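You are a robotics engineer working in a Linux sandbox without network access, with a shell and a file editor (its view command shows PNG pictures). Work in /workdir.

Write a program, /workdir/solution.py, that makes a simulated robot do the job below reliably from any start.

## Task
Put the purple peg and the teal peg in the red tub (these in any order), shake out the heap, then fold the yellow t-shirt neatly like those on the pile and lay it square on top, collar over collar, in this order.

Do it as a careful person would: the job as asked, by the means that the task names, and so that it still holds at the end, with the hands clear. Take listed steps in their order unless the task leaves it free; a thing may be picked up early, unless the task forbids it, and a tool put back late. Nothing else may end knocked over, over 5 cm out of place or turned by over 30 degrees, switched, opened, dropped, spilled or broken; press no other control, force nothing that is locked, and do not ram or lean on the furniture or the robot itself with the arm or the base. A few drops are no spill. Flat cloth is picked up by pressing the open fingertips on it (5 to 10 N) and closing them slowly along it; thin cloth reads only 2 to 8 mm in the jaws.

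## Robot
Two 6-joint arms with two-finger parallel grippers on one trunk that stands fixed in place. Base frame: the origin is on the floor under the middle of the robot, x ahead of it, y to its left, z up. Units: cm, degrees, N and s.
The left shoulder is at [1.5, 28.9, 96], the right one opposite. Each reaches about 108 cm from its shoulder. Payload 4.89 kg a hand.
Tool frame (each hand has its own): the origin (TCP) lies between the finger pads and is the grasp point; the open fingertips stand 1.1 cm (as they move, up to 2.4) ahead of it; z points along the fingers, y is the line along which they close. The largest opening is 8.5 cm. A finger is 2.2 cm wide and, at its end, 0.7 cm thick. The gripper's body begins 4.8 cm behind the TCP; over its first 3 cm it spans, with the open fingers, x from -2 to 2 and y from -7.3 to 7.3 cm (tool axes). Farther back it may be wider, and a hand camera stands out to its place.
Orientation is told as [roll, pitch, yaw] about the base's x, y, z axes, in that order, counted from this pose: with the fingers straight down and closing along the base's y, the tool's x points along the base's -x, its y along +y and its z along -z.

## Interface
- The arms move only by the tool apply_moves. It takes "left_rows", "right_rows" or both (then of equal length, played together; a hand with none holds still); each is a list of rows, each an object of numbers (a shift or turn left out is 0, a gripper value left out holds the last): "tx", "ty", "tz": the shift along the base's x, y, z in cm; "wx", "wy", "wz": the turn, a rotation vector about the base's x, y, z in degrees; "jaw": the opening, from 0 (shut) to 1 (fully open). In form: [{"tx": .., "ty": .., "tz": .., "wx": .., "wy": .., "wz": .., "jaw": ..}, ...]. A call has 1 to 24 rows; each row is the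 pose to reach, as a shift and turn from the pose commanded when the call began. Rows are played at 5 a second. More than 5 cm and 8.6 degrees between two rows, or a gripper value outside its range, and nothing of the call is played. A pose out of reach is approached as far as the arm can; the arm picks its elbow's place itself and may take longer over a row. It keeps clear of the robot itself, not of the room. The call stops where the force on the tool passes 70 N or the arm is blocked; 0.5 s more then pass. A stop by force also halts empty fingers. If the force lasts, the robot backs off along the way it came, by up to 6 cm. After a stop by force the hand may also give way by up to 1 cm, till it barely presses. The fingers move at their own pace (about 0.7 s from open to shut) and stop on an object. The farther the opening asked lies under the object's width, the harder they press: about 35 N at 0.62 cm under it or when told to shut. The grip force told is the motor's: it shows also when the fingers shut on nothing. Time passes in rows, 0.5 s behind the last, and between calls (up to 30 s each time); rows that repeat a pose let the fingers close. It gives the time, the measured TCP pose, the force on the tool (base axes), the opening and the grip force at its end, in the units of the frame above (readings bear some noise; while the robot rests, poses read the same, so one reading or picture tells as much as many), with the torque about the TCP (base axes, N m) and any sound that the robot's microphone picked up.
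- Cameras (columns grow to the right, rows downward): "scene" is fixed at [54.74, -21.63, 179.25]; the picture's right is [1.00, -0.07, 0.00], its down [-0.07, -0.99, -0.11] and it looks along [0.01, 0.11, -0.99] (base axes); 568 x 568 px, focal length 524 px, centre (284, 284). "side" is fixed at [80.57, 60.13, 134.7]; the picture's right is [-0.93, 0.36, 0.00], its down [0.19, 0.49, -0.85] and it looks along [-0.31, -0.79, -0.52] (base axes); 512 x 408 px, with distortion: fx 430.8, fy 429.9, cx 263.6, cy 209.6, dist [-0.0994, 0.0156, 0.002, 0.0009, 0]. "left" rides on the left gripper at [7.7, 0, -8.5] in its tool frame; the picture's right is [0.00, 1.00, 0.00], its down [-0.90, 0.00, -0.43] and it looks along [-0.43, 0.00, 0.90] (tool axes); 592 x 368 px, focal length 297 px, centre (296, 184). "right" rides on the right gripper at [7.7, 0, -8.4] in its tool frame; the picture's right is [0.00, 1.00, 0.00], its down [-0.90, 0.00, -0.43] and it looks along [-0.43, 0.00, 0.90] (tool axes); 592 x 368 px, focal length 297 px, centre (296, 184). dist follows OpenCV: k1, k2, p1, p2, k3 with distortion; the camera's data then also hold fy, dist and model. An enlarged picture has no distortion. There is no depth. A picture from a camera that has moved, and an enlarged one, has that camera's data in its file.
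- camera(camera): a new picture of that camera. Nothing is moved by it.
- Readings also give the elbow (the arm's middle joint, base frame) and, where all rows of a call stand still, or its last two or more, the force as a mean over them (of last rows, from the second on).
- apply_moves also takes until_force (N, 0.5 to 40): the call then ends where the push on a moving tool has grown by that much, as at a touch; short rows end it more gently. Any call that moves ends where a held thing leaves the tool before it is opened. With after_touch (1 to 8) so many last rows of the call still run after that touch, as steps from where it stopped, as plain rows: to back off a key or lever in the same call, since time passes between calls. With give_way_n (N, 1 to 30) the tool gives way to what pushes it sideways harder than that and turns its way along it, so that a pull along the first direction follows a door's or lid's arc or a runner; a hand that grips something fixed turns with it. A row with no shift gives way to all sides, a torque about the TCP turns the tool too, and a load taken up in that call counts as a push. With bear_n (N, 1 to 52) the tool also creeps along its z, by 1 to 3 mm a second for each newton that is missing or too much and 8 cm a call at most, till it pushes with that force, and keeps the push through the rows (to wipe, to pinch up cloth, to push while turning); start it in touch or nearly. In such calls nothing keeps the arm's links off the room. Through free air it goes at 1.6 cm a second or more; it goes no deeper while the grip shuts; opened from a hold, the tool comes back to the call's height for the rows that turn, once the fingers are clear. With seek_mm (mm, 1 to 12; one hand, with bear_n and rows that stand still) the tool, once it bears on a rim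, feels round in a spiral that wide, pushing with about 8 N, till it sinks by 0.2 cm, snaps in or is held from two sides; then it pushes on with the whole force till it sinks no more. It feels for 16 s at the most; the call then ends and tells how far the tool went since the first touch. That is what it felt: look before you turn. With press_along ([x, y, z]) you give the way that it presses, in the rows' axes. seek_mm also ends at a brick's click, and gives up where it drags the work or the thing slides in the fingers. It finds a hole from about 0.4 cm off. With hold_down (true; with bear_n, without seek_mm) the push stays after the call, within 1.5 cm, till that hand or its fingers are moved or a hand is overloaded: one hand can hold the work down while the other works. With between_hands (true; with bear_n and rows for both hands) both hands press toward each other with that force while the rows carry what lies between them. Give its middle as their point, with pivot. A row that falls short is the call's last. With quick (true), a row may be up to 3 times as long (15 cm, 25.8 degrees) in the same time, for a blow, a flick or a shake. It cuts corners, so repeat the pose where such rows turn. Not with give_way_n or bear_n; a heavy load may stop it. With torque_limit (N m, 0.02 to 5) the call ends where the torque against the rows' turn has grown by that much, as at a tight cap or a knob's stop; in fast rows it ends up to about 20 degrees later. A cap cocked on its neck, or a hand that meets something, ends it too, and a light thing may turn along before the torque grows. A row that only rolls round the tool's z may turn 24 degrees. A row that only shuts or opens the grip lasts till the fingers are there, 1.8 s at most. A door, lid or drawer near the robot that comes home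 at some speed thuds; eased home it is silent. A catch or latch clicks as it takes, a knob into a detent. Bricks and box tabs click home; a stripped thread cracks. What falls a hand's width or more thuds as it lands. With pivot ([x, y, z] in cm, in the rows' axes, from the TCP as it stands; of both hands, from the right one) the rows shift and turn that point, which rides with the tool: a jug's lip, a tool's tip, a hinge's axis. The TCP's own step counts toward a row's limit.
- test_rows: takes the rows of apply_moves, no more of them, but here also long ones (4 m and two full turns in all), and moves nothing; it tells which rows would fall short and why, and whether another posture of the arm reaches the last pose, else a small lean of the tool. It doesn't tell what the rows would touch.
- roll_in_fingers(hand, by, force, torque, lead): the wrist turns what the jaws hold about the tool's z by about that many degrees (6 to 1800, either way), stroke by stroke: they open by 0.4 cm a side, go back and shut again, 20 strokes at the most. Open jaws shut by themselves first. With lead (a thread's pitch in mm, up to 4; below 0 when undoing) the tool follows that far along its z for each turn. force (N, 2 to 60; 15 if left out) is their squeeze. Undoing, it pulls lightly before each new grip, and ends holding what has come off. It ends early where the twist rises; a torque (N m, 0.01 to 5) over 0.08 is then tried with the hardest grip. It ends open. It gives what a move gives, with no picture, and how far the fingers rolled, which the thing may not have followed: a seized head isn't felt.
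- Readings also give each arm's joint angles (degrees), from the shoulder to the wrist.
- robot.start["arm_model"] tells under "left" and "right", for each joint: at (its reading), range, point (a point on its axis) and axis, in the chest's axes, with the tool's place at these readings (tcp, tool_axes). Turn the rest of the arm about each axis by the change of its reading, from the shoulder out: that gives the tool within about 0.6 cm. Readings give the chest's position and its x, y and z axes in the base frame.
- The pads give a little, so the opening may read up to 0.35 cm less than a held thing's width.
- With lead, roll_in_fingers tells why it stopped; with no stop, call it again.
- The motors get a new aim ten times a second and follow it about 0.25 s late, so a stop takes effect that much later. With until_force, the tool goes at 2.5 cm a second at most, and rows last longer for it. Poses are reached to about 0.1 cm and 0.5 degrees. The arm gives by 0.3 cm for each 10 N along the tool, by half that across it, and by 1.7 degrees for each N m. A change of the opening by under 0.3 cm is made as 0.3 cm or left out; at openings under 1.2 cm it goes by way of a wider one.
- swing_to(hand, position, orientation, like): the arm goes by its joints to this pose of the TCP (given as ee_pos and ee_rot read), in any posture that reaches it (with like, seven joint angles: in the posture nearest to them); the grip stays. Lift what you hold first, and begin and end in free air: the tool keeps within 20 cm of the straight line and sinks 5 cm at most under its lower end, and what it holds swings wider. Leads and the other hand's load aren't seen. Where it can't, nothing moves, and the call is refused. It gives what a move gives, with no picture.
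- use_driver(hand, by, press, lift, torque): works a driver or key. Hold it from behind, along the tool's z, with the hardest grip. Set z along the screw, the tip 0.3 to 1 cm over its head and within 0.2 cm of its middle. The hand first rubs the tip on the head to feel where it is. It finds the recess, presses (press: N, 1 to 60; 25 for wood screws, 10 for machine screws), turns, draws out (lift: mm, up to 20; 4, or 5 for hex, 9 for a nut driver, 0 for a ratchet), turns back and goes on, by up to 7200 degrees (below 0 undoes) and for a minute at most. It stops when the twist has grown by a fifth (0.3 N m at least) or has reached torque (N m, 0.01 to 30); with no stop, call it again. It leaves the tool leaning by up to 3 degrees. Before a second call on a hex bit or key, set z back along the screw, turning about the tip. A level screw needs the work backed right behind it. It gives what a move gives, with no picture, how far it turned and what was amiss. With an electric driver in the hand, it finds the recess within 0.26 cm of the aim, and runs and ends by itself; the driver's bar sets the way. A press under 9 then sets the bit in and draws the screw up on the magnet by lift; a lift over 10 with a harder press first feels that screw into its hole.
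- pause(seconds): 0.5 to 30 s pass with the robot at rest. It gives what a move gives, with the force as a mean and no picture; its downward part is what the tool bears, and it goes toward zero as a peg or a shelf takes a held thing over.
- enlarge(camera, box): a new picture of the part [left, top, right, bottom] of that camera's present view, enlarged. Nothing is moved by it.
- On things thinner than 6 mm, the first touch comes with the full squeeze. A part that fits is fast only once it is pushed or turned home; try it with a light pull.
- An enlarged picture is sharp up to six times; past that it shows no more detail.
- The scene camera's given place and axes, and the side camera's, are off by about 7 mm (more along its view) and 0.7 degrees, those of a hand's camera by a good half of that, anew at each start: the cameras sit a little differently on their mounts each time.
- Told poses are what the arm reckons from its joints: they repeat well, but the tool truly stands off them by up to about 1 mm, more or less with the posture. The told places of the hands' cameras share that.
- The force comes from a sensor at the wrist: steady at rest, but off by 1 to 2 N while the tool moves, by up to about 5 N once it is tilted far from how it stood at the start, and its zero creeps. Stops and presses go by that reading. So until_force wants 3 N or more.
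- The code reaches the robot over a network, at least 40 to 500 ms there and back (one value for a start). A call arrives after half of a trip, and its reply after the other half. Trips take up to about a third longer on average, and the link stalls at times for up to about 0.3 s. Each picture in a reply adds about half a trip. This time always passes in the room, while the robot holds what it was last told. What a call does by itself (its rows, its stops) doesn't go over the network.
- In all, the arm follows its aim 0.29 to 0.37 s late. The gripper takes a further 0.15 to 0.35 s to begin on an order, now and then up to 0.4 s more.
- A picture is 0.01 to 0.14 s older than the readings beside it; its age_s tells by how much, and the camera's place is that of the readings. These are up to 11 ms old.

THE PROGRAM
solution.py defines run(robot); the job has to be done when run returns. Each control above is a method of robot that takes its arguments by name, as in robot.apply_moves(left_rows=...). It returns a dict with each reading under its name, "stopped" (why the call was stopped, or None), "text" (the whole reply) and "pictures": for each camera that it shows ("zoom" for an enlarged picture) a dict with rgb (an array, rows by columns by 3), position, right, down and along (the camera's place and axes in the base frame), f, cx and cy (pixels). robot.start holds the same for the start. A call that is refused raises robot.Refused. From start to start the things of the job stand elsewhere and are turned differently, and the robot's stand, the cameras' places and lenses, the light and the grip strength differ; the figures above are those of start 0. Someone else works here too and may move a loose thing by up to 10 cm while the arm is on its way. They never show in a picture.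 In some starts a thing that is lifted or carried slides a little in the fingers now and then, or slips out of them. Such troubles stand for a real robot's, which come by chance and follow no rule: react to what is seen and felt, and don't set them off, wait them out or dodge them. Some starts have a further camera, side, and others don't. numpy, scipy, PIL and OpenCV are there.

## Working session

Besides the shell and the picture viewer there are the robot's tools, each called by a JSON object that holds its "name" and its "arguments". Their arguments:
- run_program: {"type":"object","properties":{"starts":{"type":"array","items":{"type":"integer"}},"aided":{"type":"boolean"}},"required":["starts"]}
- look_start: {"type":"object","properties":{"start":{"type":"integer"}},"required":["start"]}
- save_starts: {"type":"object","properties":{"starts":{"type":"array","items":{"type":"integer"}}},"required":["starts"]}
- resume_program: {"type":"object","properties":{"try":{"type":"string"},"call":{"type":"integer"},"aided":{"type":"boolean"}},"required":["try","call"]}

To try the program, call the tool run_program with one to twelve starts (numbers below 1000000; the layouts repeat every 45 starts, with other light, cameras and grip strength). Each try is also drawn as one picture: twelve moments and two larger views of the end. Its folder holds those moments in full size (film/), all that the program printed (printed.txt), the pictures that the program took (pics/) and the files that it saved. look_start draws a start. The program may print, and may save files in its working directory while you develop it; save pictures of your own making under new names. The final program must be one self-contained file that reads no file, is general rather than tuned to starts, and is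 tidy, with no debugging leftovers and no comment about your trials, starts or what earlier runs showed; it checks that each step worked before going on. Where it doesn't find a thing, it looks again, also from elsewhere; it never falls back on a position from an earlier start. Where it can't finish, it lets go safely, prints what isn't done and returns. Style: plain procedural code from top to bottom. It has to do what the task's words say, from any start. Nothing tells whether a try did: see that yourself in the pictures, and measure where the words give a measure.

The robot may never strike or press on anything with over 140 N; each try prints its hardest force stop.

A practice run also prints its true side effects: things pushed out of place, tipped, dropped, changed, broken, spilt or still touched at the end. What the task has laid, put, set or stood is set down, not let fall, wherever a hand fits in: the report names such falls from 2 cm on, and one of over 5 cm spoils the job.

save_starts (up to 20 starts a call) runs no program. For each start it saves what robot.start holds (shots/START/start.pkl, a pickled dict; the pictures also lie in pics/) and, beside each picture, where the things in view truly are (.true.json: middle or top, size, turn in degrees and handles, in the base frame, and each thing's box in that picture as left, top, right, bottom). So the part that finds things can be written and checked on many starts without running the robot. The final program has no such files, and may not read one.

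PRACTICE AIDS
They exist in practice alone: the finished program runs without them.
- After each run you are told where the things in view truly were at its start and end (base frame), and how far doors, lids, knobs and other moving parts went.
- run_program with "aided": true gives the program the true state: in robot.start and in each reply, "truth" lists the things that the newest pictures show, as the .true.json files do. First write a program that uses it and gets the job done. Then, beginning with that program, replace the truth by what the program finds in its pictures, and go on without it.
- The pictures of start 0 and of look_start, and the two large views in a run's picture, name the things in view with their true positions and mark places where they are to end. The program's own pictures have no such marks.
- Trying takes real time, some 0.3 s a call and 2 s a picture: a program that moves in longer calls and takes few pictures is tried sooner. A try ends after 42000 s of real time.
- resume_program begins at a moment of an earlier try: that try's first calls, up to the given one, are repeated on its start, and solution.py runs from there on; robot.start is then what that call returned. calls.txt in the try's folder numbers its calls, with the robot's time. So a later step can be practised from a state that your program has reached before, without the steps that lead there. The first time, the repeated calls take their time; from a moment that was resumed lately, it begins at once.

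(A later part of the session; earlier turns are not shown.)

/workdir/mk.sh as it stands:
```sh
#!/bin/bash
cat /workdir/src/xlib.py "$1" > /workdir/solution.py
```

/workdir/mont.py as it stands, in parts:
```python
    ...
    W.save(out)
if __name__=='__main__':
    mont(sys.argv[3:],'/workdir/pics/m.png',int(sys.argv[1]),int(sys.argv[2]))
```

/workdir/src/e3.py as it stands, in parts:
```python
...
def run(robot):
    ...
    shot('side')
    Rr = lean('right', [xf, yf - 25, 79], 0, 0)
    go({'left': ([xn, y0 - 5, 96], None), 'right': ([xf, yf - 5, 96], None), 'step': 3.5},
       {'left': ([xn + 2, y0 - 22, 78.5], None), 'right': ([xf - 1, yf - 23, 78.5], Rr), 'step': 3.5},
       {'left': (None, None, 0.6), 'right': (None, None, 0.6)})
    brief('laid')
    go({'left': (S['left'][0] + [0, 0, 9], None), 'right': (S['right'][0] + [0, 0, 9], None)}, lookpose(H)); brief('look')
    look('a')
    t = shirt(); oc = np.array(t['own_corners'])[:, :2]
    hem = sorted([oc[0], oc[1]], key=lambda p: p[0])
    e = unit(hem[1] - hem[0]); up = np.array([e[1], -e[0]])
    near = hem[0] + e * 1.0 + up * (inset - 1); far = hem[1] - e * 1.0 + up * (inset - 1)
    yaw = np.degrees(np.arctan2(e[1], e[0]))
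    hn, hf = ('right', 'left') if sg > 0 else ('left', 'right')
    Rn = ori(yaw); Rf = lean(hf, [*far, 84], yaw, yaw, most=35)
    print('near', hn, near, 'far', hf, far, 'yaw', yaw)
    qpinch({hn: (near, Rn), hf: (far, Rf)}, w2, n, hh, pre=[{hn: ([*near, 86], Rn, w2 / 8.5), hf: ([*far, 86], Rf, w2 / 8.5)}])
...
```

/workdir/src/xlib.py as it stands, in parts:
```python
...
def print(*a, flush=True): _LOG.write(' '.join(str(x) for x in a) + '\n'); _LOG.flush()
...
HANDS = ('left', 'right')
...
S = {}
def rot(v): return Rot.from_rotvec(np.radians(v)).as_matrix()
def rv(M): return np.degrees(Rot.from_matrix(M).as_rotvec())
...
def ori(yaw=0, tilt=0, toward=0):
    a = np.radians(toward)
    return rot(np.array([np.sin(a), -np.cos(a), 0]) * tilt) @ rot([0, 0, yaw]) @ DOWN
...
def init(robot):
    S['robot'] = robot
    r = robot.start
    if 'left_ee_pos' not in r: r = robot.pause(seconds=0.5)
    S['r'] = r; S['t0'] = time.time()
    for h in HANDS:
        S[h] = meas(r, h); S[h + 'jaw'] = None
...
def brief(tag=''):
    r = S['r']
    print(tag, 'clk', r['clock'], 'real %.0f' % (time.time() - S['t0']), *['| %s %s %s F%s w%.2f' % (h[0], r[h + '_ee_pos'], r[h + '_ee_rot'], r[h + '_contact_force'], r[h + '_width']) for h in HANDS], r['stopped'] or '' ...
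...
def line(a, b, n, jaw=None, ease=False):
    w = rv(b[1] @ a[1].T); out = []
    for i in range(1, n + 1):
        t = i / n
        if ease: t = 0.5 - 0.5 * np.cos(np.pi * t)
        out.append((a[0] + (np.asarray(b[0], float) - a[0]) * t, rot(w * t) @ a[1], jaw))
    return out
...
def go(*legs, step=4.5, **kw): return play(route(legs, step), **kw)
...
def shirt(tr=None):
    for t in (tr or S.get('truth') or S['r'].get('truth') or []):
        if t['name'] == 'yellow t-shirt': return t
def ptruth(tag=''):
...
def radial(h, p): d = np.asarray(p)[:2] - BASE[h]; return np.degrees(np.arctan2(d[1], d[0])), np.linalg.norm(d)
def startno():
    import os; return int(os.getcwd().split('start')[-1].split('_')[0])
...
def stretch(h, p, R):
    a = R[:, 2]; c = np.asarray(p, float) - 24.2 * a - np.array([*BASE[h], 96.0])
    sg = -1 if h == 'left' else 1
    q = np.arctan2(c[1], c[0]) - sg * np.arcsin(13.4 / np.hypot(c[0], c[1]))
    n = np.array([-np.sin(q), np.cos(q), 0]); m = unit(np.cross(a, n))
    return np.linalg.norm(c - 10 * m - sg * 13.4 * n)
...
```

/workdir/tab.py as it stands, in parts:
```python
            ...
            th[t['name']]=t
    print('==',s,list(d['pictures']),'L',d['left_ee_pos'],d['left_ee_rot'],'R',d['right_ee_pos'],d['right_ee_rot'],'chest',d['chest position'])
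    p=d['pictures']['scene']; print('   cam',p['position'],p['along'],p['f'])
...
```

View /workdir/pics/m.png

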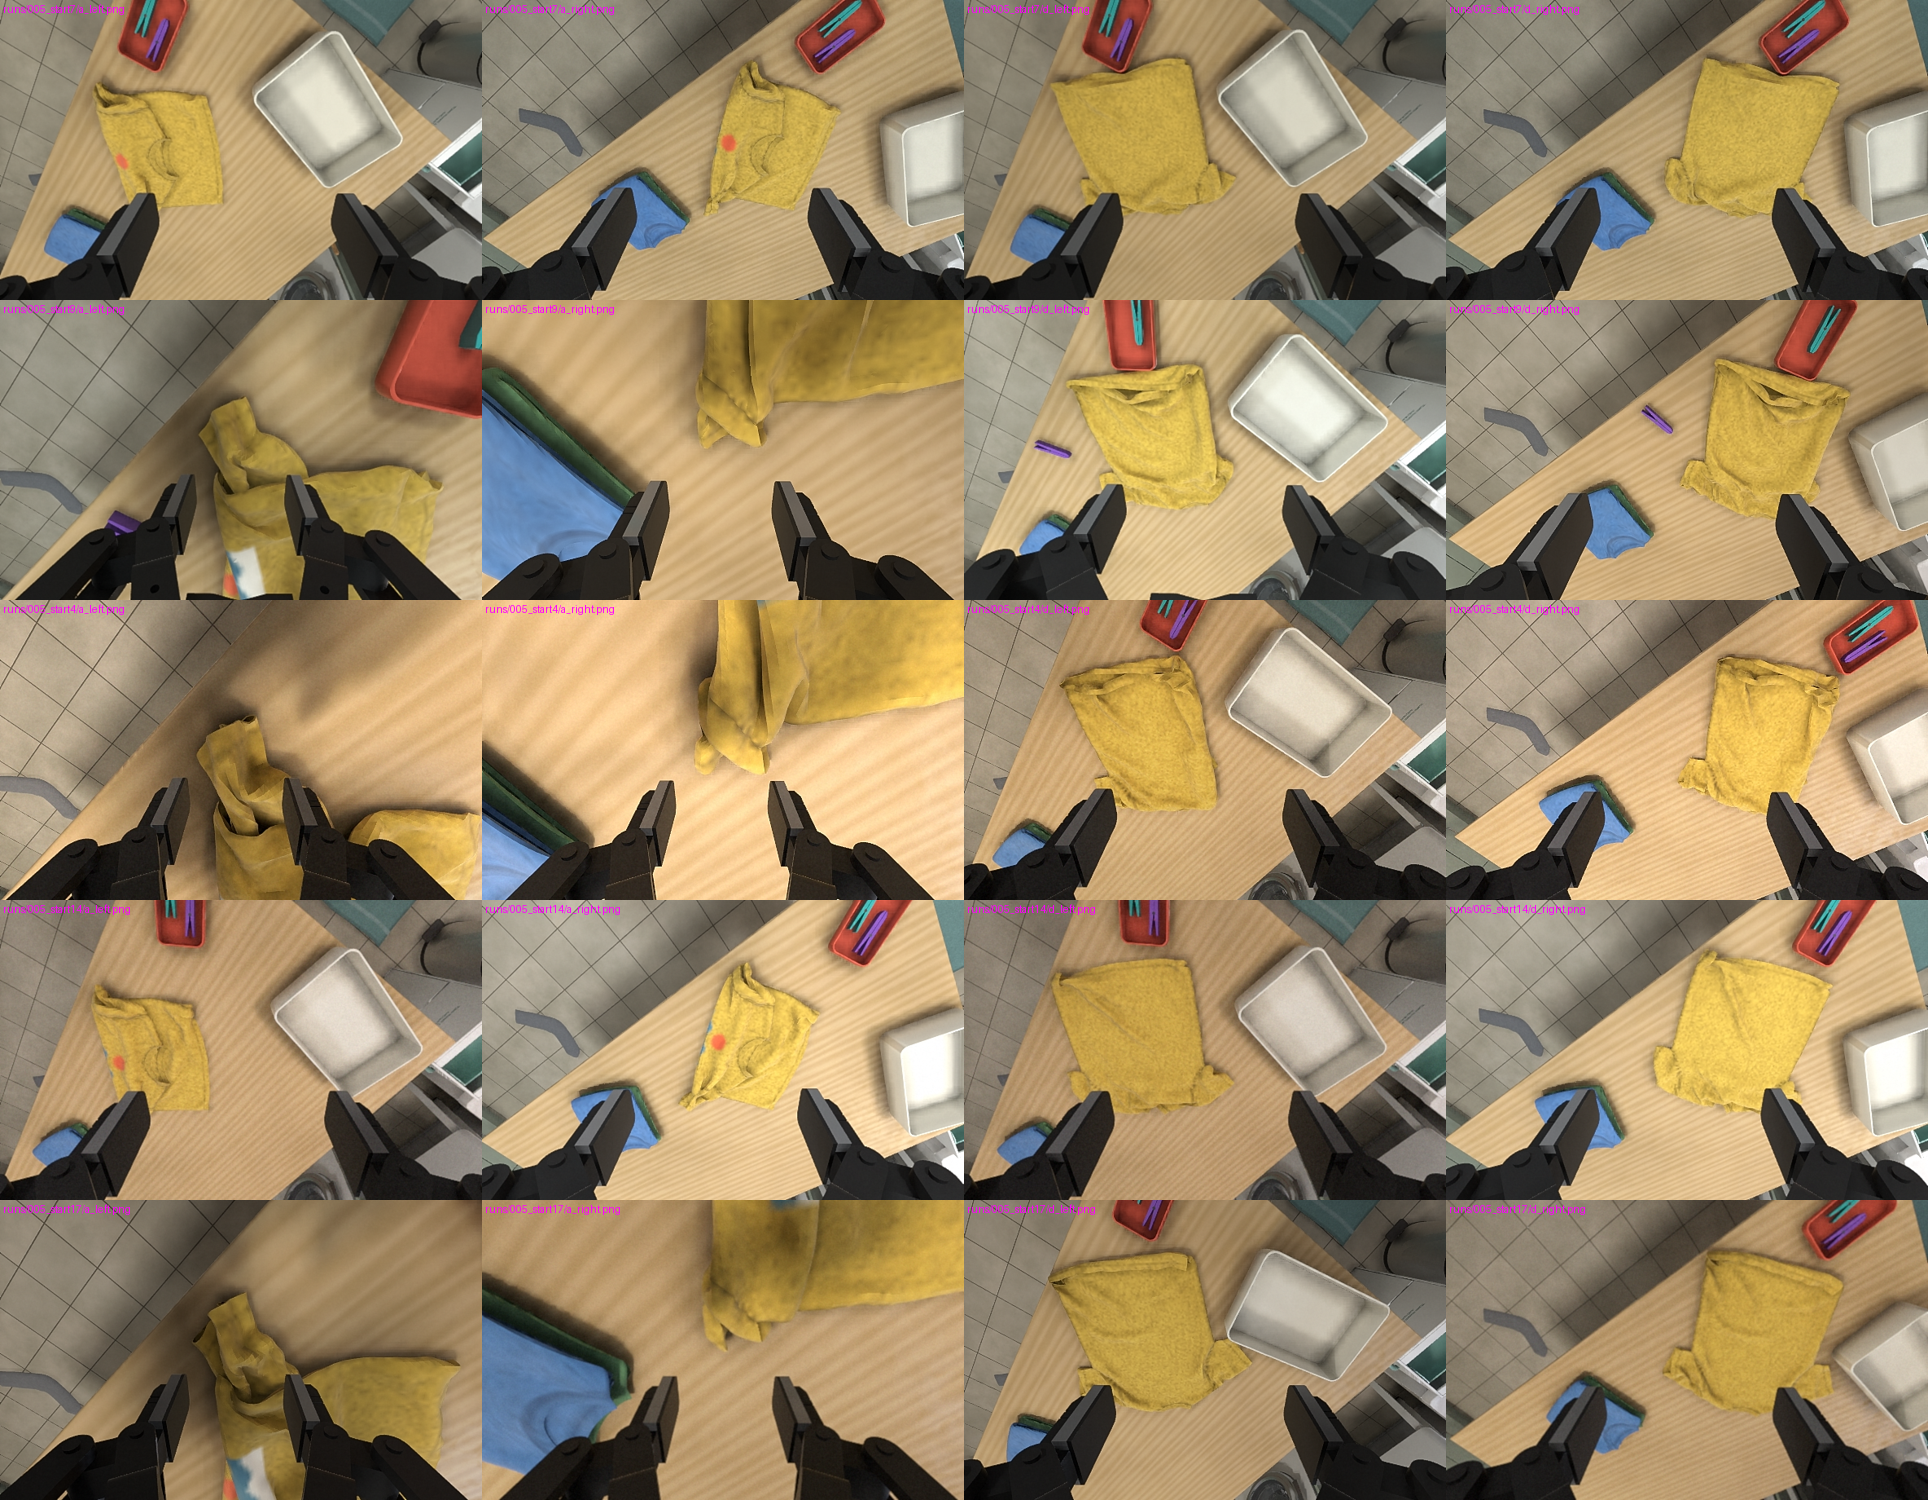

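```bash
cd /workdir; cat > ortho.py <<'E'
import pickle,sys,cv2,numpy as np
def project(p,P):
    d=P-p['position']; z=d@p['along']
    return p['cx']+p['f']*(d@p['right'])/z, p['cy']+p['f']*(d@p['down'])/z, z
def ortho(p,x0,x1,y0,y1,s,z=74.3):
    xs=np.arange(x0,x1,1/s); ys=np.arange(y1,y0,-1/s)
    X,Y=np.meshgrid(xs,ys); u,v,w=project(p,np.dstack([X,Y,np.full_like(X,z)]))
    u[w<=0]=-9
    return cv2.remap(np.ascontiguousarray(p['rgb']),u.astype('f4'),v.astype('f4'),cv2.INTER_CUBIC)
def view(f,cam,s=8,half=30,z=74.3,c=None):
    d=pickle.load(open(f,'rb')); t=[t for t in (d['truth'] or []) if t['name']=='yellow t-shirt']
    if c is None: c=np.round(t[0]['centre'][:2])
    x0,y1=c[0]-half,c[1]+half
    im=ortho(d['pics'][cam],x0,c[0]+half,c[1]-half,y1,s,z).copy()
    for x in range(int(np.ceil(x0/10)*10),int(c[0]+half),10):
        cv2.line(im,(int((x-x0)*s),0),(int((x-x0)*s),8),(0,0,255),1); cv2.putText(im,str(x),(int((x-x0)*s)-8,20),0,.35,(0,0,255))
        for y in range(int(np.floor(y1/10)*10),int(c[1]-half),-10):
            cv2.circle(im,(int((x-x0)*s),int((y1-y)*s)),1,(0,0,255),-1); cv2.putText(im,str(y),(0,int((y1-y)*s)+4),0,.35,(0,0,255))
    if t:
        for q in list(t[0]['own_corners'])+[t[0]['neck']]: cv2.circle(im,(int((q[0]-x0)*s),int((y1-q[1])*s)),3,(255,0,255),1)
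    cv2.putText(im,f.replace('runs/','')+' '+cam,(3,im.shape[0]-5),0,.4,(255,0,255))
    return im
def sheet(ims,cols,out='/workdir/pics/m.png'):
    h=max(i.shape[0] for i in ims); w=max(i.shape[1] for i in ims)
    W=np.zeros((h*((len(ims)+cols-1)//cols),w*min(cols,len(ims)),3),'u1')
    for k,i in enumerate(ims): W[k//cols*h:k//cols*h+i.shape[0],k%cols*w:k%cols*w+i.shape[1]]=i
    cv2.imwrite(out,W[:,:,::-1])
if __name__=='__main__':
    sheet([view(*a.split(':'),s=float(sys.argv[2])) for a in sys.argv[3:]],int(sys.argv[1]))
E
python3 ortho.py 3 9 runs/005_start7/d.pkl:scene runs/005_start14/d.pkl:left runs/005_start17/d.pkl:right runs/005_start7/a.pkl:right runs/005_start14/a.pkl:right runs/005_start17/d.pkl:left; head -12 runs/005_start9/log.txt | cut -c1-250;  grep -v TRUTH runs/005_start10/log.txt | cut -c1-220 | head -14;  grep -v TRUTH runs/005_start3/log.txt | cut -c1-220 | sed -n 5,8p
```

```text
   >> ['stops so far: 1, the hardest at 70 N', 'stopped in row 11 (right hand): the force on the tool passed its limit at 70 N (the readings are from after the stop); the commanded pose is now the measured one']
peg clk 5.4 real 25 | l [54.99, 30.02, 112.01] [-0.1, 0.0, 0.0] F[-0.3, 0.5, 0.3] w8.52 | r [63.35, -27.73, 77.83] [-0.1, 0.3, 59.0] F[-0.2, -0.5, 1.2] w4.24 stopped in row 11 (right hand): the force on the tool passed its limit at 70 N (the readings
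   >> ['stops so far: 1, the hardest at 70 N']
put clk 15.0 real 82 | l [55.02, 29.99, 111.99] [-0.1, 0.0, 0.0] F[0.4, 0.1, 0.3] w8.52 | r [47.21, -0.25, 77.45] [0.1, -0.4, -11.2] F[-0.1, -0.7, 4.9] w2.92 
   >> ['stops so far: 1, the hardest at 70 N', 'stopped in row 3 (right hand): the held thing left the tool; the commanded pose is now the measured one']
   >> ['stops so far: 1, the hardest at 70 N']
peg clk 20.9 real 113 | l [55.03, 30.0, 111.99] [-0.1, 0.0, 0.0] F[0.4, 0.1, 0.2] w8.52 | r [77.23, -33.46, 76.5] [0.0, -0.2, -68.1] F[0.1, 0.0, 0.5] w1.64 
   >> ['stops so far: 1, the hardest at 70 N']
put clk 26.5 real 146 | l [55.03, 30.0, 111.99] [-0.1, 0.0, 0.0] F[0.4, -0.1, -0.1] w8.52 | r [43.55, -3.33, 77.31] [0.2, -0.1, -10.9] F[0.3, -0.6, 0.4] w2.52 
   >> ['stops so far: 1, the hardest at 70 N']
   >> ['stops so far: 1, the hardest at 70 N']
s TRUTH {'centre': [74.7, -5.8, 77.2], 'corners': [[64.6, -9.7, 74.2], [86.7, -7.9, 74.4], [85.4, -2.3, 74.4], [63.0, -0.9, 74.8]], 'top_z': 85.1, 'own_corners': [[79.9, 0.1, 74.1], [75.5, -5.6, 74.1], [64.3, -2.4, 74.1], [84.0, -7.4, 74.1]], 'lies_o
peg clk 5.0 real 23 | l [54.96, 29.97, 112.03] [0.0, 0.0, 0.0] F[0.2, 0.0, 0.0] w8.52 | r [78.02, -19.01, 76.49] [0.0, -0.2, 57.0] F[0.5, -0.9, 0.0] w1.63 
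put clk 10.2 real 58 | l [54.97, 29.99, 112.02] [0.0, 0.0, 0.0] F[0.2, 0.1, -0.2] w8.52 | r [61.51, 11.12, 77.3] [0.1, 0.0, -24.1] F[0.7, 0.4, -0.3] w2.52 
peg clk 15.8 real 88 | l [54.97, 29.99, 112.02] [0.0, 0.0, 0.0] F[0.1, 0.0, 0.0] w8.52 | r [88.16, -19.79, 76.49] [-0.1, -0.2, 51.1] F[0.2, 0.5, -0.8] w1.63 
   >> ['heard: thud', 'stopped in row 8 (right hand): the held thing left the tool; the commanded pose is now the measured one']
put clk 18.0 real 102 | l [54.96, 30.0, 112.02] [0.0, 0.0, 0.0] F[0.0, 0.4, -0.3] w8.52 | r [74.82, -7.28, 87.99] [-0.3, -0.1, 18.4] F[0.4, 1.0, -0.7] w1.39 stopped in row 8 (right hand): the held thing left the tool; th
   >> ['left hand out of reach, approached as far as the arm can: row 11 (row 11: the arm would meet the other arm; short by 2.3 cm and 1.0 degrees)', 'right hand out of reach, approached as far as the arm can: row 11 (r
down clk 25.9 real 143 | l [75.36, 7.15, 90.05] [0.0, 0.0, -0.6] F[0.0, -0.1, -1.4] w5.11 | r [92.76, 1.71, 90.07] [-0.2, -24.2, 0.7] F[1.1, -0.1, -1.0] w5.11 
   >> ['left hand out of reach, approached as far as the arm can: row 1 (row 1: the arm would meet the other arm; short by 2.4 cm and 0.0 degrees)', 'right hand out of reach, approached as far as the arm can: row 1 (row 
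shut clk 27.4 real 150 | l [75.43, 7.01, 89.06] [-0.1, 0.0, -0.6] F[0.4, -0.3, -0.5] w3.43 | r [92.88, 1.81, 89.1] [-0.1, -24.2, 0.7] F[0.6, 0.6, -0.6] w3.43 
   >> ['left hand out of reach, approached as far as the arm can: row 1 (row 1: the arm would meet the other arm; short by 0.8 cm and 0.0 degrees)', 'right hand out of reach, approached as far as the arm can: row 1 (row 
up clk 28.1 real 153 | l [75.43, 7.01, 89.07] [-0.1, 0.0, -0.6] F[0.3, 0.1, -0.5] w3.43 | r [92.88, 1.82, 89.15] [-0.1, -24.3, 0.7] F[1.6, 0.0, -1.1] w3.43 stopped in row 1 (left hand): the arm was blocked (arm near the 
   >> ['right hand out of reach, approached as far as the arm can: row 3 (row 3: joint 3 at its end (1 is at the shoulder); short by 2.5 cm and 0.0 degrees)', 'stops so far: 1']
laid clk 29.4 real 161 | l [68.09, 6.32, 93.23] [-0.1, -0.1, -0.5] F[0.9, 0.5, -0.3] w3.43 | r [96.98, -1.2, 91.92] [-0.1, -24.3, 0.7] F[0.6, 0.0, -0.7] w3.43 
   >> ['right hand out of reach, approached as far as the arm can: row 1 (row 1: joint 3 at its end (1 is at the shoulder); short by 3.3 cm and 0.0 degrees)', 'stops so far: 1']
   >> ['left hand out of reach, approached as far as the arm can: row 11 (row 11: the arm would meet the other arm; short by 2.2 cm and 1.0 degrees)', 'right hand out of reach, approached as far as the arm can: row 11 (r
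down clk 32.0 real 176 | l [74.55, -5.08, 89.96] [0.2, 0.2, -0.6] F[0.2, -0.5, -0.1] w6.04 | r [92.29, -10.05, 89.56] [-0.2, -8.5, 0.6] F[-0.3, 0.2, 0.5] w6.00 
   >> ['left hand out of reach, approached as far as the arm can: row 1 (row 1: the arm would meet the other arm; short by 2.5 cm and 0.0 degrees)']
shut clk 33.6 real 182 | l [74.52, -5.1, 89.11] [0.2, 0.2, -0.6] F[-0.3, 0.0, -0.5] w3.04 | r [92.79, -9.89, 86.3] [0.1, -8.7, 0.1] F[-0.3, 0.4, -0.2] w3.00 
```

View /workdir/pics/m.png

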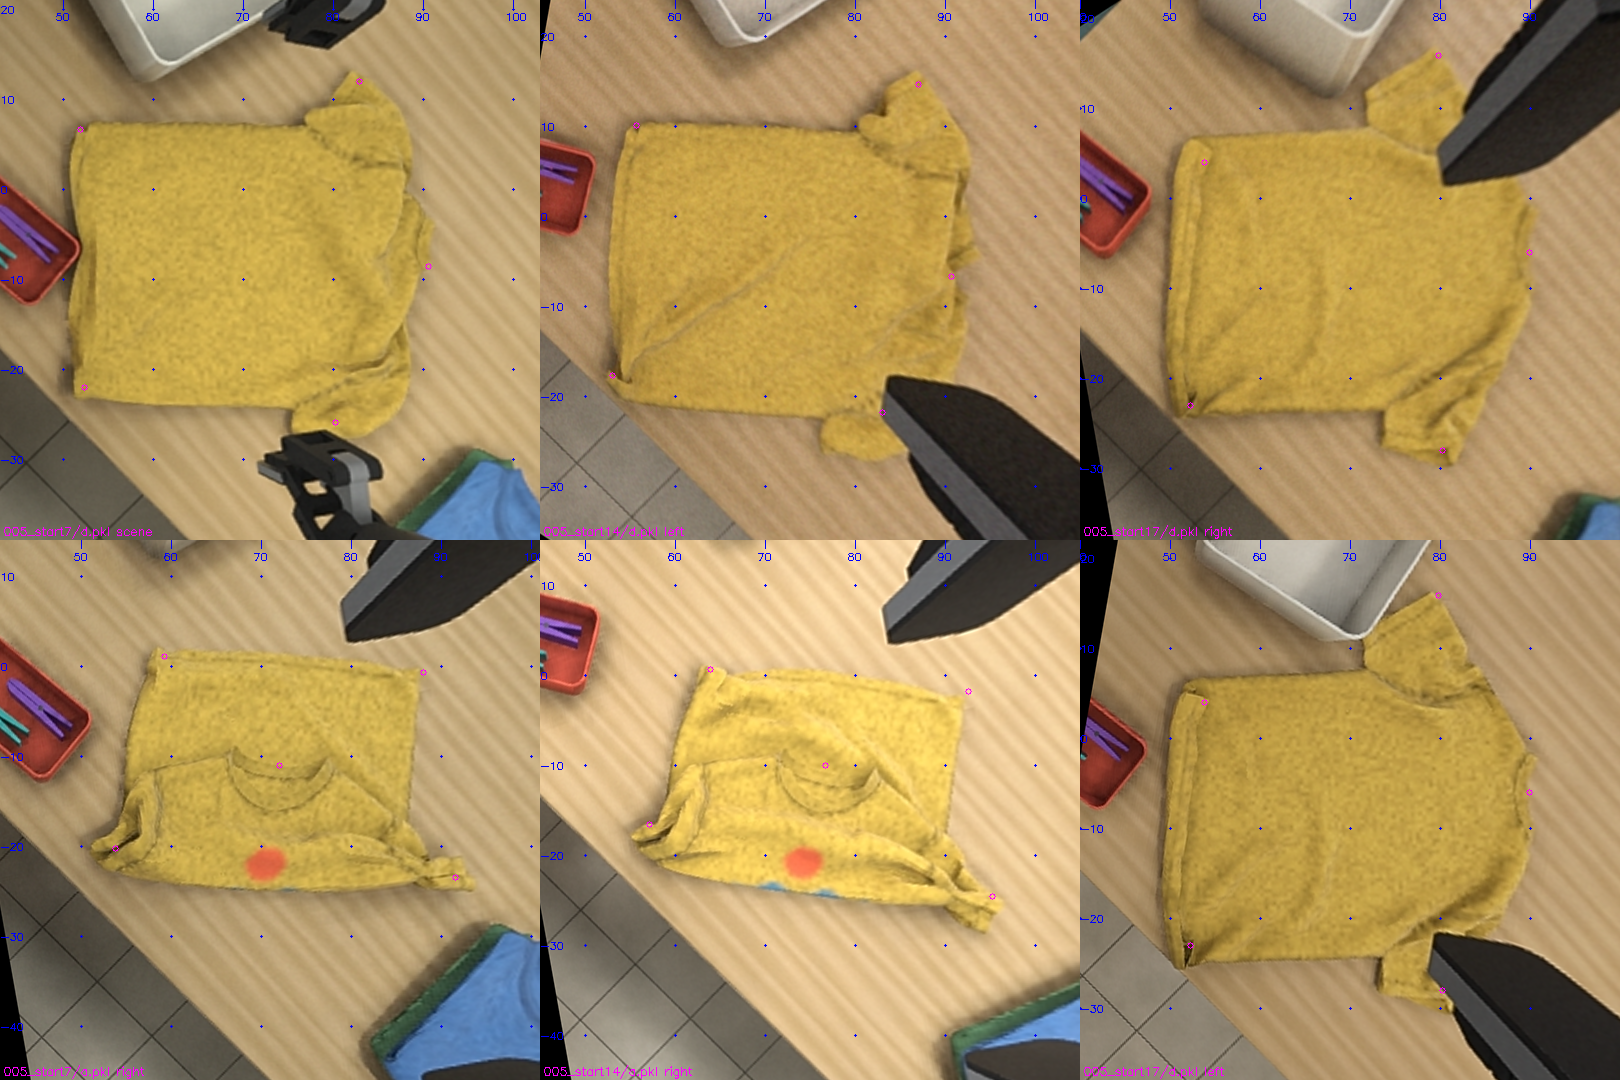

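```bash
cd /workdir; cat > src/e4.py <<'E'
def run(robot):
    init(robot); rng = np.random.default_rng(startno())
    safe = {'left': (np.array([58., 28, 95]), ori(0)), 'right': (np.array([58., -28, 95]), ori(0))}
    go(safe); brief()
    out = []
    for it in range(400):
        tg = {}
        while True:
            c = np.array([rng.uniform(55, 88), rng.uniform(-32, 18)]); z = rng.choice([77, 80, 85, 100, 115])
            an = np.radians(rng.uniform(-200, 20)); d = rng.uniform(4, 36) if rng.random() < .6 else rng.uniform(2, 14)
            ok = True
            for h, s in (('left', -1), ('right', 1)):
                p = np.array([*(c + s * d / 2 * np.array([np.cos(an), np.sin(an)])), z + rng.uniform(0, 4)])
                tw = radial(h, p)[0] + rng.uniform(-50, 50)
                R = ori(rng.uniform(-110, 110), rng.choice([0, 10, 20, 30, 45]), tw)
                tg[h] = (p, R); ok &= stretch(h, p, R) < 80 and p[0] > 45
            if ok: break
        ts = [0.4, 0.55, 0.65, 0.72, 0.78, 0.83, 0.87, 0.91, 0.94, 0.97, 1.0]
        args = {}; poses = {}
        for h in HANDS:
            p0, R0 = S[h]; w = rv(tg[h][1] @ R0.T); d = tg[h][0] - p0
            args[h + '_rows'] = [dict(zip(('tx', 'ty', 'tz', 'wx', 'wy', 'wz'), map(float, [*(d * t), *(w * t)]))) for t in ts]
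            poses[h] = [(p0 + d * t, rot(w * t) @ R0) for t in ts]
        try: r = robot.test_rows(**args)
        except robot.Refused as e: print('refused', e); continue
        out.append((poses, r['text']))
        if it < 8: print(r['text'])
    pickle.dump(out, open('tests.pkl', 'wb')); print(time.time() - S['t0'])
E
./mk.sh src/e4.py
```

```text
(no output)
```

{"name": "run_program", "arguments": {"starts": [0,1]}}

```text
start 0: the program ran to its end; ended at 23 s after 401 calls; force stops 0; side effects: none; picture: runs/006_start0/film.png
truly, at the start (base frame, cm): purple peg middle [68.5, -25.4, 74.8], turned 7.0 degrees; red tub top [46.1, 0.0, 74.4], turned 158.0 degrees; teal peg middle [85.9, -29.9, 74.8], turned -168.0 degrees; yellow t-shirt middle [80.9, -4.1, 77.2], its own corners (two of the hem, then the upper outer ends) [[75.6, -10.0, 74.1], [80.1, -4.3, 74.1], [91.3, -7.5, 74.1], [71.6, -2.5, 74.1]], the middle of its top edge [88.4, 0.3, 74.5], 20% lying open; small washing basket middle [70.2, 26.7, 78.2], turned -132.0 degrees; red tub middle [46.1, 0.0, 75.5], turned -22.0 degrees
truly, at the end (base frame, cm): purple peg middle [68.5, -25.4, 74.8], turned 7.0 degrees; red tub top [46.1, 0.0, 74.4], turned 158.0 degrees; teal peg middle [85.9, -29.9, 74.8], turned -168.0 degrees; yellow t-shirt middle [80.9, -4.1, 77.2], its own corners (two of the hem, then the upper outer ends) [[75.6, -10.0, 74.1], [80.1, -4.3, 74.1], [91.3, -7.5, 74.1], [71.6, -2.5, 74.1]], the middle of its top edge [88.4, 0.3, 74.5], 20% lying open; small washing basket middle [70.2, 26.7, 78.2], turned -132.0 degrees; red tub middle [46.1, 0.0, 75.5], turned -22.0 degrees

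start 1: the program ran to its end; ended at 64 s after 401 calls; force stops 0; side effects: none; picture: runs/006_start1/film.png
truly, at the start (base frame, cm): purple peg middle [66.5, -20.6, 74.8], turned 116.0 degrees; red tub top [46.7, 1.6, 74.4], turned 137.0 degrees; teal peg middle [81.9, -29.9, 74.8], turned -75.0 degrees; yellow t-shirt middle [78.2, -2.3, 77.2], its own corners (two of the hem, then the upper outer ends) [[83.5, 3.6, 74.1], [79.0, -2.1, 74.1], [67.8, 1.2, 74.1], [87.5, -3.8, 74.1]], the middle of its top edge [70.7, -6.6, 74.5], 21% lying open; small washing basket middle [70.2, 28.9, 78.2], turned -121.0 degrees; red tub middle [46.7, 1.6, 75.5], turned -43.0 degrees
truly, at the end (base frame, cm): purple peg middle [66.5, -20.6, 74.8], turned 116.0 degrees; red tub top [46.7, 1.6, 74.4], turned 137.0 degrees; teal peg middle [81.9, -29.9, 74.8], turned -75.0 degrees; yellow t-shirt middle [78.2, -2.3, 77.2], its own corners (two of the hem, then the upper outer ends) [[83.5, 3.6, 74.1], [79.0, -2.1, 74.1], [67.8, 1.2, 74.1], [87.5, -3.8, 74.1]], the middle of its top edge [70.7, -6.6, 74.5], 21% lying open; small washing basket middle [70.2, 28.9, 78.2], turned -121.0 degrees; red tub middle [46.7, 1.6, 75.5], turned -43.0 degrees
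```

```bash
cd /workdir; cut -c1-700 runs/006_start0/log.txt | head -20
```

```text
 clk 2.7 real 6 | l [57.99, 28.0, 95.01] [0.0, 0.0, 0.0] F[0.1, 0.0, 0.6] w8.53 | r [58.0, -28.1, 95.01] [0.0, 0.0, 0.0] F[0.0, -0.3, 0.7] w8.53 
every row is in reach
every row is in reach
left hand would fall short: row 10, 11 (row 10: the arm would meet the other arm; short by 0.4 cm and 1.0 degrees; another posture of the arm reaches the last pose)
right hand would fall short: row 11 (row 11: the arm would meet the other arm; short by 0.6 cm and 2.0 degrees; another posture of the arm reaches the last pose)
every row is in reach
every row is in reach
left hand would fall short: row 8, 9 (row 8: the arm would meet the other arm; short by 1.2 cm and 4.0 degrees; another posture of the arm reaches the last pose)
right hand would fall short: row 8, 9 (row 8: the arm would meet the other arm; short by 0.8 cm and 1.0 degrees; another posture of the arm reaches the last pose)
every row is in reach
every row is in reach
179.63255643844604
```

```bash
cd /workdir; cat > fitcol.py <<'E'
import pickle,re,numpy as np,collections
from scipy.optimize import minimize
BASE = {'left': np.array([6.0, 42.0,96]), 'right': np.array([6.0, -42.0,96])}
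def links(h,p,R):
    a=R[:,2]; sg=-1 if h=='left' else 1
    c=p-24.2*a-BASE[h]
    q=np.arctan2(c[1],c[0])-sg*np.arcsin(13.4/np.hypot(c[0],c[1]))
    n=np.array([-np.sin(q),np.cos(q),0]); m=np.cross(a,n); m/=np.linalg.norm(m); n=n*sg
    w=c-10*m-13.4*n; d=np.linalg.norm(w); e=w/d; up=np.cross(e,n*sg)
    k=(42.5**2-39.2**2+d*d)/(2*d); el=e*k+up*np.sqrt(max(42.5**2-k*k,0))
    B=BASE[h]; t=p-B
    segs=[(13.8*n,el+13.8*n),(el+13.8*n,el+0.7*n),(el+0.7*n,w+0.7*n),(w,w+13.4*n),(w+13.4*n-2*m,c),(c-3*a,c+10*a),(c+10*a,t-7*a),(t-5*a-4*R[:,1],t-5*a+4*R[:,1]),(t-4*R[:,1],t+4*R[:,1]),(t-8.5*a+7.7*R[:,0],t-13*a+5*R[:,0])]
    return np.array(segs)+B
def dist(A,B):
    t=np.linspace(0,1,15)[None,:,None]
    P=A[:,:1]+(A[:,1:]-A[:,:1])*t
    d=B[:,1]-B[:,0]; v=P[:,:,None]-B[None,None,:,0]
    s=np.clip((v*d).sum(-1)/(d*d).sum(-1),0,1)
    return np.linalg.norm(v-s[...,None]*d,axis=-1).min(1)
if __name__=='__main__':
    X=[];Y=[];why=collections.Counter()
    for s in (0,1):
        for poses,text in pickle.load(open(f'runs/006_start{s}/tests.pkl','rb')):
            f=[(int(a),b) for a,b in re.findall(r'\(row (\d+): ([^;]*)',text)]
            first=min(f) if f else (99,'')
            why[first[1]]+=1
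            for i in range(11):
                if i+1>first[0] or (i+1==first[0] and 'other arm' not in first[1]): break
                X.append(dist(links('left',*poses['left'][i]),links('right',*poses['right'][i]))); Y.append(i+1==first[0])
    X=np.array(X);Y=np.array(Y); print(why,len(Y),Y.sum())
    def cl(r): return (X-r[:,None]-r[None,:]).reshape(len(X),-1).min(1)
    r0=np.array([8,8,6,6,6,6,6,4,2,3.])
    def loss(r):
        c=cl(r); return (np.where(Y,3*np.logaddexp(0,c*2),np.logaddexp(0,-c*2))).sum()+0.1*((r-r0)**2).sum()
    r=minimize(loss,r0,method='Powell').x; c=cl(r); print(r.round(1),loss(r))
    print('coll pct',np.percentile(c[Y],[50,75,90,95,99,100]).round(1),'free pct',np.percentile(c[~Y],[0,1,2,5,10]).round(1))
    k=(X-r[:,None]-r[None,:]).reshape(len(X),-1).argmin(1)
    print(collections.Counter(tuple(sorted(divmod(int(a),10))) for a in k[Y]))
    print([(divmod(int(a),10),round(b,1)) for a,b in zip(k[Y],c[Y]) if b>1.5])
E
python3 fitcol.py
```

```text
Counter({'': 694, 'the arm would meet the other arm': 106}) 8593 106
[ 8.7  8.   4.1  4.6  4.1  3.2 -0.  -0.1 -1.1 -0.7] 575.5435815502864
coll pct [-0.5  0.2  0.7  1.3  1.8  2.3] free pct [-7.  -0.   0.8  2.2  3.8]
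Counter({(4, 4): 52, (4, 5): 15, (3, 4): 12, (5, 5): 10, (3, 5): 6, (5, 9): 3, (3, 9): 2, (4, 9): 2, (2, 4): 1, (0, 5): 1, (7, 9): 1, (5, 7): 1})
[((9, 3), np.float64(2.3)), ((9, 4), np.float64(1.7)), ((9, 4), np.float64(1.7)), ((4, 5), np.float64(1.8)), ((4, 5), np.float64(1.6))]
```

```bash
cd /workdir; python3 - <<'E'
s=open('src/e4.py').read()
s=s.replace("""            ok = True
""","""            ok = True; mir = rng.choice([-1, 1])
            pn = np.array([rng.uniform(48, 70), rng.uniform(-38, -8) * mir]); pf = pn + [rng.uniform(15, 42), rng.uniform(-10, 14) * mir]
            z = rng.choice([77, 80, 85, 95])
""").replace("p = np.array([*(c + s * d / 2 * np.array([np.cos(an), np.sin(an)])), z + rng.uniform(0, 4)])","p = np.array([*(pn if (h == 'left') == (mir > 0) else pf), z + rng.uniform(0, 4)])").replace("range(400)","range(300)")
open('src/e4.py','w').write(s)
E
./mk.sh src/e4.py; sed -i "s/for s in (0,1):/for s in ('006_start0','006_start1','007_start0','007_start1'):/; s#runs/006_start{s}#runs/{s}#" fitcol.py
```

```text
(no output)
```

{"name": "run_program", "arguments": {"starts": [0,1]}}

```text
start 0: the program ran to its end; ended at 17 s after 301 calls; force stops 0; side effects: none; picture: runs/007_start0/film.png
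truly, at the start (base frame, cm): purple peg middle [68.5, -25.4, 74.8], turned 7.0 degrees; red tub top [46.1, 0.0, 74.4], turned 158.0 degrees; teal peg middle [85.9, -29.9, 74.8], turned -168.0 degrees; yellow t-shirt middle [80.9, -4.1, 77.2], its own corners (two of the hem, then the upper outer ends) [[75.6, -10.0, 74.1], [80.1, -4.3, 74.1], [91.3, -7.5, 74.1], [71.6, -2.5, 74.1]], the middle of its top edge [88.4, 0.3, 74.5], 20% lying open; small washing basket middle [70.2, 26.7, 78.2], turned -132.0 degrees; red tub middle [46.1, 0.0, 75.5], turned -22.0 degrees
truly, at the end (base frame, cm): purple peg middle [68.5, -25.4, 74.8], turned 7.0 degrees; red tub top [46.1, 0.0, 74.4], turned 158.0 degrees; teal peg middle [85.9, -29.9, 74.8], turned -168.0 degrees; yellow t-shirt middle [80.9, -4.1, 77.2], its own corners (two of the hem, then the upper outer ends) [[75.6, -10.0, 74.1], [80.1, -4.3, 74.1], [91.3, -7.5, 74.1], [71.6, -2.5, 74.1]], the middle of its top edge [88.4, 0.3, 74.5], 20% lying open; small washing basket middle [70.2, 26.7, 78.2], turned -132.0 degrees; red tub middle [46.1, 0.0, 75.5], turned -22.0 degrees

start 1: the program ran to its end; ended at 49 s after 301 calls; force stops 0; side effects: none; picture: runs/007_start1/film.png
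truly, at the start (base frame, cm): purple peg middle [66.5, -20.6, 74.8], turned 116.0 degrees; red tub top [46.7, 1.6, 74.4], turned 137.0 degrees; teal peg middle [81.9, -29.9, 74.8], turned -75.0 degrees; yellow t-shirt middle [78.2, -2.3, 77.2], its own corners (two of the hem, then the upper outer ends) [[83.5, 3.6, 74.1], [79.0, -2.1, 74.1], [67.8, 1.2, 74.1], [87.5, -3.8, 74.1]], the middle of its top edge [70.7, -6.6, 74.5], 21% lying open; small washing basket middle [70.2, 28.9, 78.2], turned -121.0 degrees; red tub middle [46.7, 1.6, 75.5], turned -43.0 degrees
truly, at the end (base frame, cm): purple peg middle [66.5, -20.6, 74.8], turned 116.0 degrees; red tub top [46.7, 1.6, 74.4], turned 137.0 degrees; teal peg middle [81.9, -29.9, 74.8], turned -75.0 degrees; yellow t-shirt middle [78.2, -2.3, 77.2], its own corners (two of the hem, then the upper outer ends) [[83.5, 3.6, 74.1], [79.0, -2.1, 74.1], [67.8, 1.2, 74.1], [87.5, -3.8, 74.1]], the middle of its top edge [70.7, -6.6, 74.5], 21% lying open; small washing basket middle [70.2, 28.9, 78.2], turned -121.0 degrees; red tub middle [46.7, 1.6, 75.5], turned -43.0 degrees
```

```bash
cd /workdir; python3 fitcol.py; python3 - <<'E'
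from fitcol import *
from scipy.spatial.transform import Rotation as Rot
D=np.diag([-1.,1,-1]); E=lambda e:Rot.from_euler('xyz',e,degrees=True).as_matrix()@D
np.set_printoptions(precision=0,suppress=True,linewidth=150)
for l,r in [(([71.52,-2.21,87.23],[0,0,0]),([90.45,-5.57,84.83],[0,-4.9,0])),(([54.66,-21.76,85.83],[0,0,0]),([91.18,-23.02,87.46],[0,0,0])),(([54.67,-28.84,81.31],[0,0,0]),([91.2,-29.91,82.99],[0,0,0])),(([75.36,7.15,90.05],[0,0,0]),([92.76,1.71,90.07],[0,-24,0]))]:
    X=dist(links('left',np.array(l[0]),E(l[1])),links('right',np.array(r[0]),E(r[1]))); i=np.argsort(X.ravel())[:5]; print([(divmod(int(k),10),round(float(X.ravel()[k]),1)) for k in i])
E
```

```text
Counter({'': 1131, 'the arm would meet the other arm': 269}) 14647 269
[ 8.3  8.2  3.   1.4  4.3  3.6 -0.   0.3 -1.3 -0.1] 1626.5045901876106
coll pct [-0.7  0.1  1.6  2.1  2.8  4. ] free pct [-7.8 -0.7  0.3  1.7  3.3]
Counter({(4, 5): 129, (4, 4): 74, (5, 5): 19, (4, 9): 15, (0, 5): 12, (4, 7): 7, (7, 9): 3, (5, 9): 3, (2, 4): 2, (0, 4): 2, (5, 7): 1, (1, 5): 1, (2, 5): 1})
[((7, 9), np.float64(1.8)), ((7, 4), np.float64(1.8)), ((5, 4), np.float64(1.7)), ((7, 4), np.float64(3.1)), ((5, 4), np.float64(2.0)), ((5, 4), np.float64(1.8)), ((4, 7), np.float64(2.6)), ((4, 5), np.float64(2.4)), ((9, 4), np.float64(1.7)), ((5, 4), np.float64(1.5)), ((5, 4), np.float64(1.5)), ((4, 7), np.float64(2.5)), ((5, 4), np.float64(2.2)), ((7, 9), np.float64(1.6)), ((7, 4), np.float64(2.1)), ((7, 4), np.float64(2.2)), ((4, 5), np.float64(1.7)), ((9, 4), np.float64(1.6)), ((5, 4), np.float64(2.3)), ((7, 4), np.float64(2.5)), ((4, 5), np.float64(2.3)), ((4, 9), np.float64(1.6)), ((4, 5), np.float64(2.1)), ((4, 5), np.float64(2.2)), ((4, 5), np.float64(2.2)), ((5, 4), np.float64(3.8)), ((5, 4), np.float64(1.6)), ((5,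 4), np.float64(2.0)), ((9, 4), np.float64(2.1)), ((5, 4), np.float64(4.0))]
[((5, 4), 8.4), ((4, 4), 9.1), ((5, 3), 9.4), ((4, 3), 10.0), ((7, 9), 10.5)]
[((4, 0), 13.0), ((4, 1), 13.0), ((5, 1), 13.4), ((5, 0), 13.4), ((3, 0), 13.5)]
[((4, 0), 14.0), ((4, 1), 14.1), ((3, 0), 14.1), ((5, 0), 14.2), ((5, 1), 14.2)]
[((7, 9), 7.1), ((5, 4), 7.8), ((5, 5), 8.4), ((4, 5), 8.4), ((8, 9), 8.5)]
```

```bash
cd /workdir; cat > chain.py <<'E'
import numpy as np, itertools
def sim(paths, L, drag, tau, N=14, mu=0.9, dt=0.002, bend=0.0):
    """paths: (B, rows+1, 2) hand x,z per row. returns final chain (B,N+1,2), max tip x"""
    B=len(paths); l=L/N; P=np.zeros((B,N+1,2)); P[:]=paths[:,:1]; P[:,:,1]-=np.arange(N+1)*l
    P[:,:,1]=np.maximum(P[:,:,1],0); V=np.zeros_like(P); h=paths[:,0].copy(); h1=h.copy(); T=(paths.shape[1]-1)*.2+.7
    land=np.full(B,np.nan); lv=np.zeros(B); w=np.ones(N+1); w[0]=0
    for t in np.arange(0,T,dt):
        k=min(t/.2,paths.shape[1]-1.001); i=int(k); aim=paths[:,i]+(paths[:,i+1]-paths[:,i])*(k-i)
        h1+=(aim-h1)*dt/tau; h+=(h1-h)*dt/tau
        tg=np.gradient(P,axis=1); tg/=np.linalg.norm(tg,axis=2,keepdims=True)+1e-9; n=np.stack([-tg[...,1],tg[...,0]],-1)
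        vn=(V*n).sum(-1,keepdims=True); V+=(-drag*vn*np.abs(vn)*n-0.3*V)*dt; V[...,1]-=981*dt
        Q=P+V*dt; Q[:,0]=h
        for it in range(6):
            for o in (0,1):
                a=slice(o,N,2); b=slice(o+1,N+1,2); d=Q[:,b]-Q[:,a]; ln=np.linalg.norm(d,axis=2,keepdims=True); c=d*(1-l/ln)/(w[a]+w[b])[None,:,None]
                Q[:,a]+=c*w[a][None,:,None]; Q[:,b]-=c*w[b][None,:,None]
        pen=np.maximum(-Q[...,1],0); Q[...,1]+=pen; dx=Q[...,0]-P[...,0]; Q[...,0]-=np.sign(dx)*np.minimum(np.abs(dx),mu*pen)
        new=np.isnan(land)&(pen[:,-1]>0); land[new]=Q[new,-1,0]; lv[new]=V[new,-1,0]
        V=(Q-P)/dt; P=Q
    return P,land,lv
if __name__=='__main__':
    L=39.5; X=34
    combos=list(itertools.product([(10,10),(8,10,8),(12,12),(6,12,8)],[0,3],[(0,-1),(0,-4),(-2,-4),(-4,-4),(-4,-7),(0,-7),(-2,-7)],[(-4,-5),(-6,-6),(-3,-7),(-7,-4)]))
    paths=[]
    for fw,up,r1,r2 in combos:
        p=[np.array([X-sum(fw),L+2.5])]*(4-len(fw))
        for f in fw: p.append(p[-1]+[f,up/len(fw)])
        p.append(p[-1]+r1); p.append(p[-1]+r2); a=p[-1]
        for i in range(1,9): p.append(a+(np.array([0,1.])-a)*i/8)
        paths.append(p)
    paths=np.array(paths); res=[]
    for drag,tau in [(0,.04),(0,.1),(.02,.04),(.02,.1)]:
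        P,land,lv=sim(paths,L,drag,tau); res.append(np.c_[P[:,-1,0],land,lv])
    res=np.array(res); sc=res[:,:,0].min(0)+0.1*res[:,:,1].min(0)
    np.set_printoptions(precision=0,suppress=True,linewidth=200)
    for i in np.argsort(-sc)[:14]: print(combos[i],'final',res[:,i,0],'land',res[:,i,1],'v',res[:,i,2])
E
time python3 chain.py
```

```text
((6, 12, 8), 3, (-2, -7), (-3, -7)) final [39. 39. 39. 39.] land [50. 49. 48. 44.] v [-73. -39.   8.  32.]
((6, 12, 8), 3, (0, -7), (-3, -7)) final [39. 39. 39. 39.] land [53. 50. 47. 43.] v [-44. -18.  34.  45.]
((8, 10, 8), 3, (0, -7), (-3, -7)) final [39. 39. 39. 39.] land [52. 49. 46. 43.] v [-32. -11.  36.  42.]
((8, 10, 8), 3, (-2, -7), (-3, -7)) final [39. 39. 39. 39.] land [50. 48. 47. 44.] v [-70. -33.  24.  32.]
((8, 10, 8), 0, (-2, -4), (-3, -7)) final [39. 39. 39. 39.] land [50. 49. 47. 42.] v [-67. -27.  28.  46.]
((6, 12, 8), 0, (-2, -4), (-3, -7)) final [39. 39. 39. 39.] land [51. 49. 49. 42.] v [-72. -34.  10.  50.]
((6, 12, 8), 3, (-4, -7), (-3, -7)) final [38. 38. 39. 39.] land [48. 47. 47. 45.] v [-96. -57. -46.   4.]
((6, 12, 8), 0, (-4, -4), (-3, -7)) final [37. 38. 39. 39.] land [48. 48. 47. 45.] v [-93. -54. -41.  19.]
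((10, 10), 3, (-4, -7), (-4, -5)) final [37. 37. 39. 39.] land [45. 45. 44. 43.] v [-87. -48. -50.   9.]
((10, 10), 0, (-4, -4), (-3, -7)) final [39. 39. 39. 36.] land [48. 47. 38. 34.] v [-72. -25.  91.  80.]
((12, 12), 0, (0, -1), (-3, -7)) final [34. 34. 39. 39.] land [52. 50. 50. 47.] v [-111.  -54.  -43.    7.]
((12, 12), 3, (0, -4), (-3, -7)) final [34. 34. 39. 39.] land [51. 50. 50. 47.] v [-108.  -54.  -37.    5.]
((6, 12, 8), 0, (0, -1), (-3, -7)) final [34. 38. 39. 39.] land [50. 48. 49. 46.] v [-85. -53. -30.  -6.]
((6, 12, 8), 3, (0, -4), (-3, -7)) final [34. 38. 39. 39.] land [50. 48. 48. 46.] v [-84. -55. -31. -10.]
real	0m10.337s
user	0m10.344s
sys	0m0.038s
```

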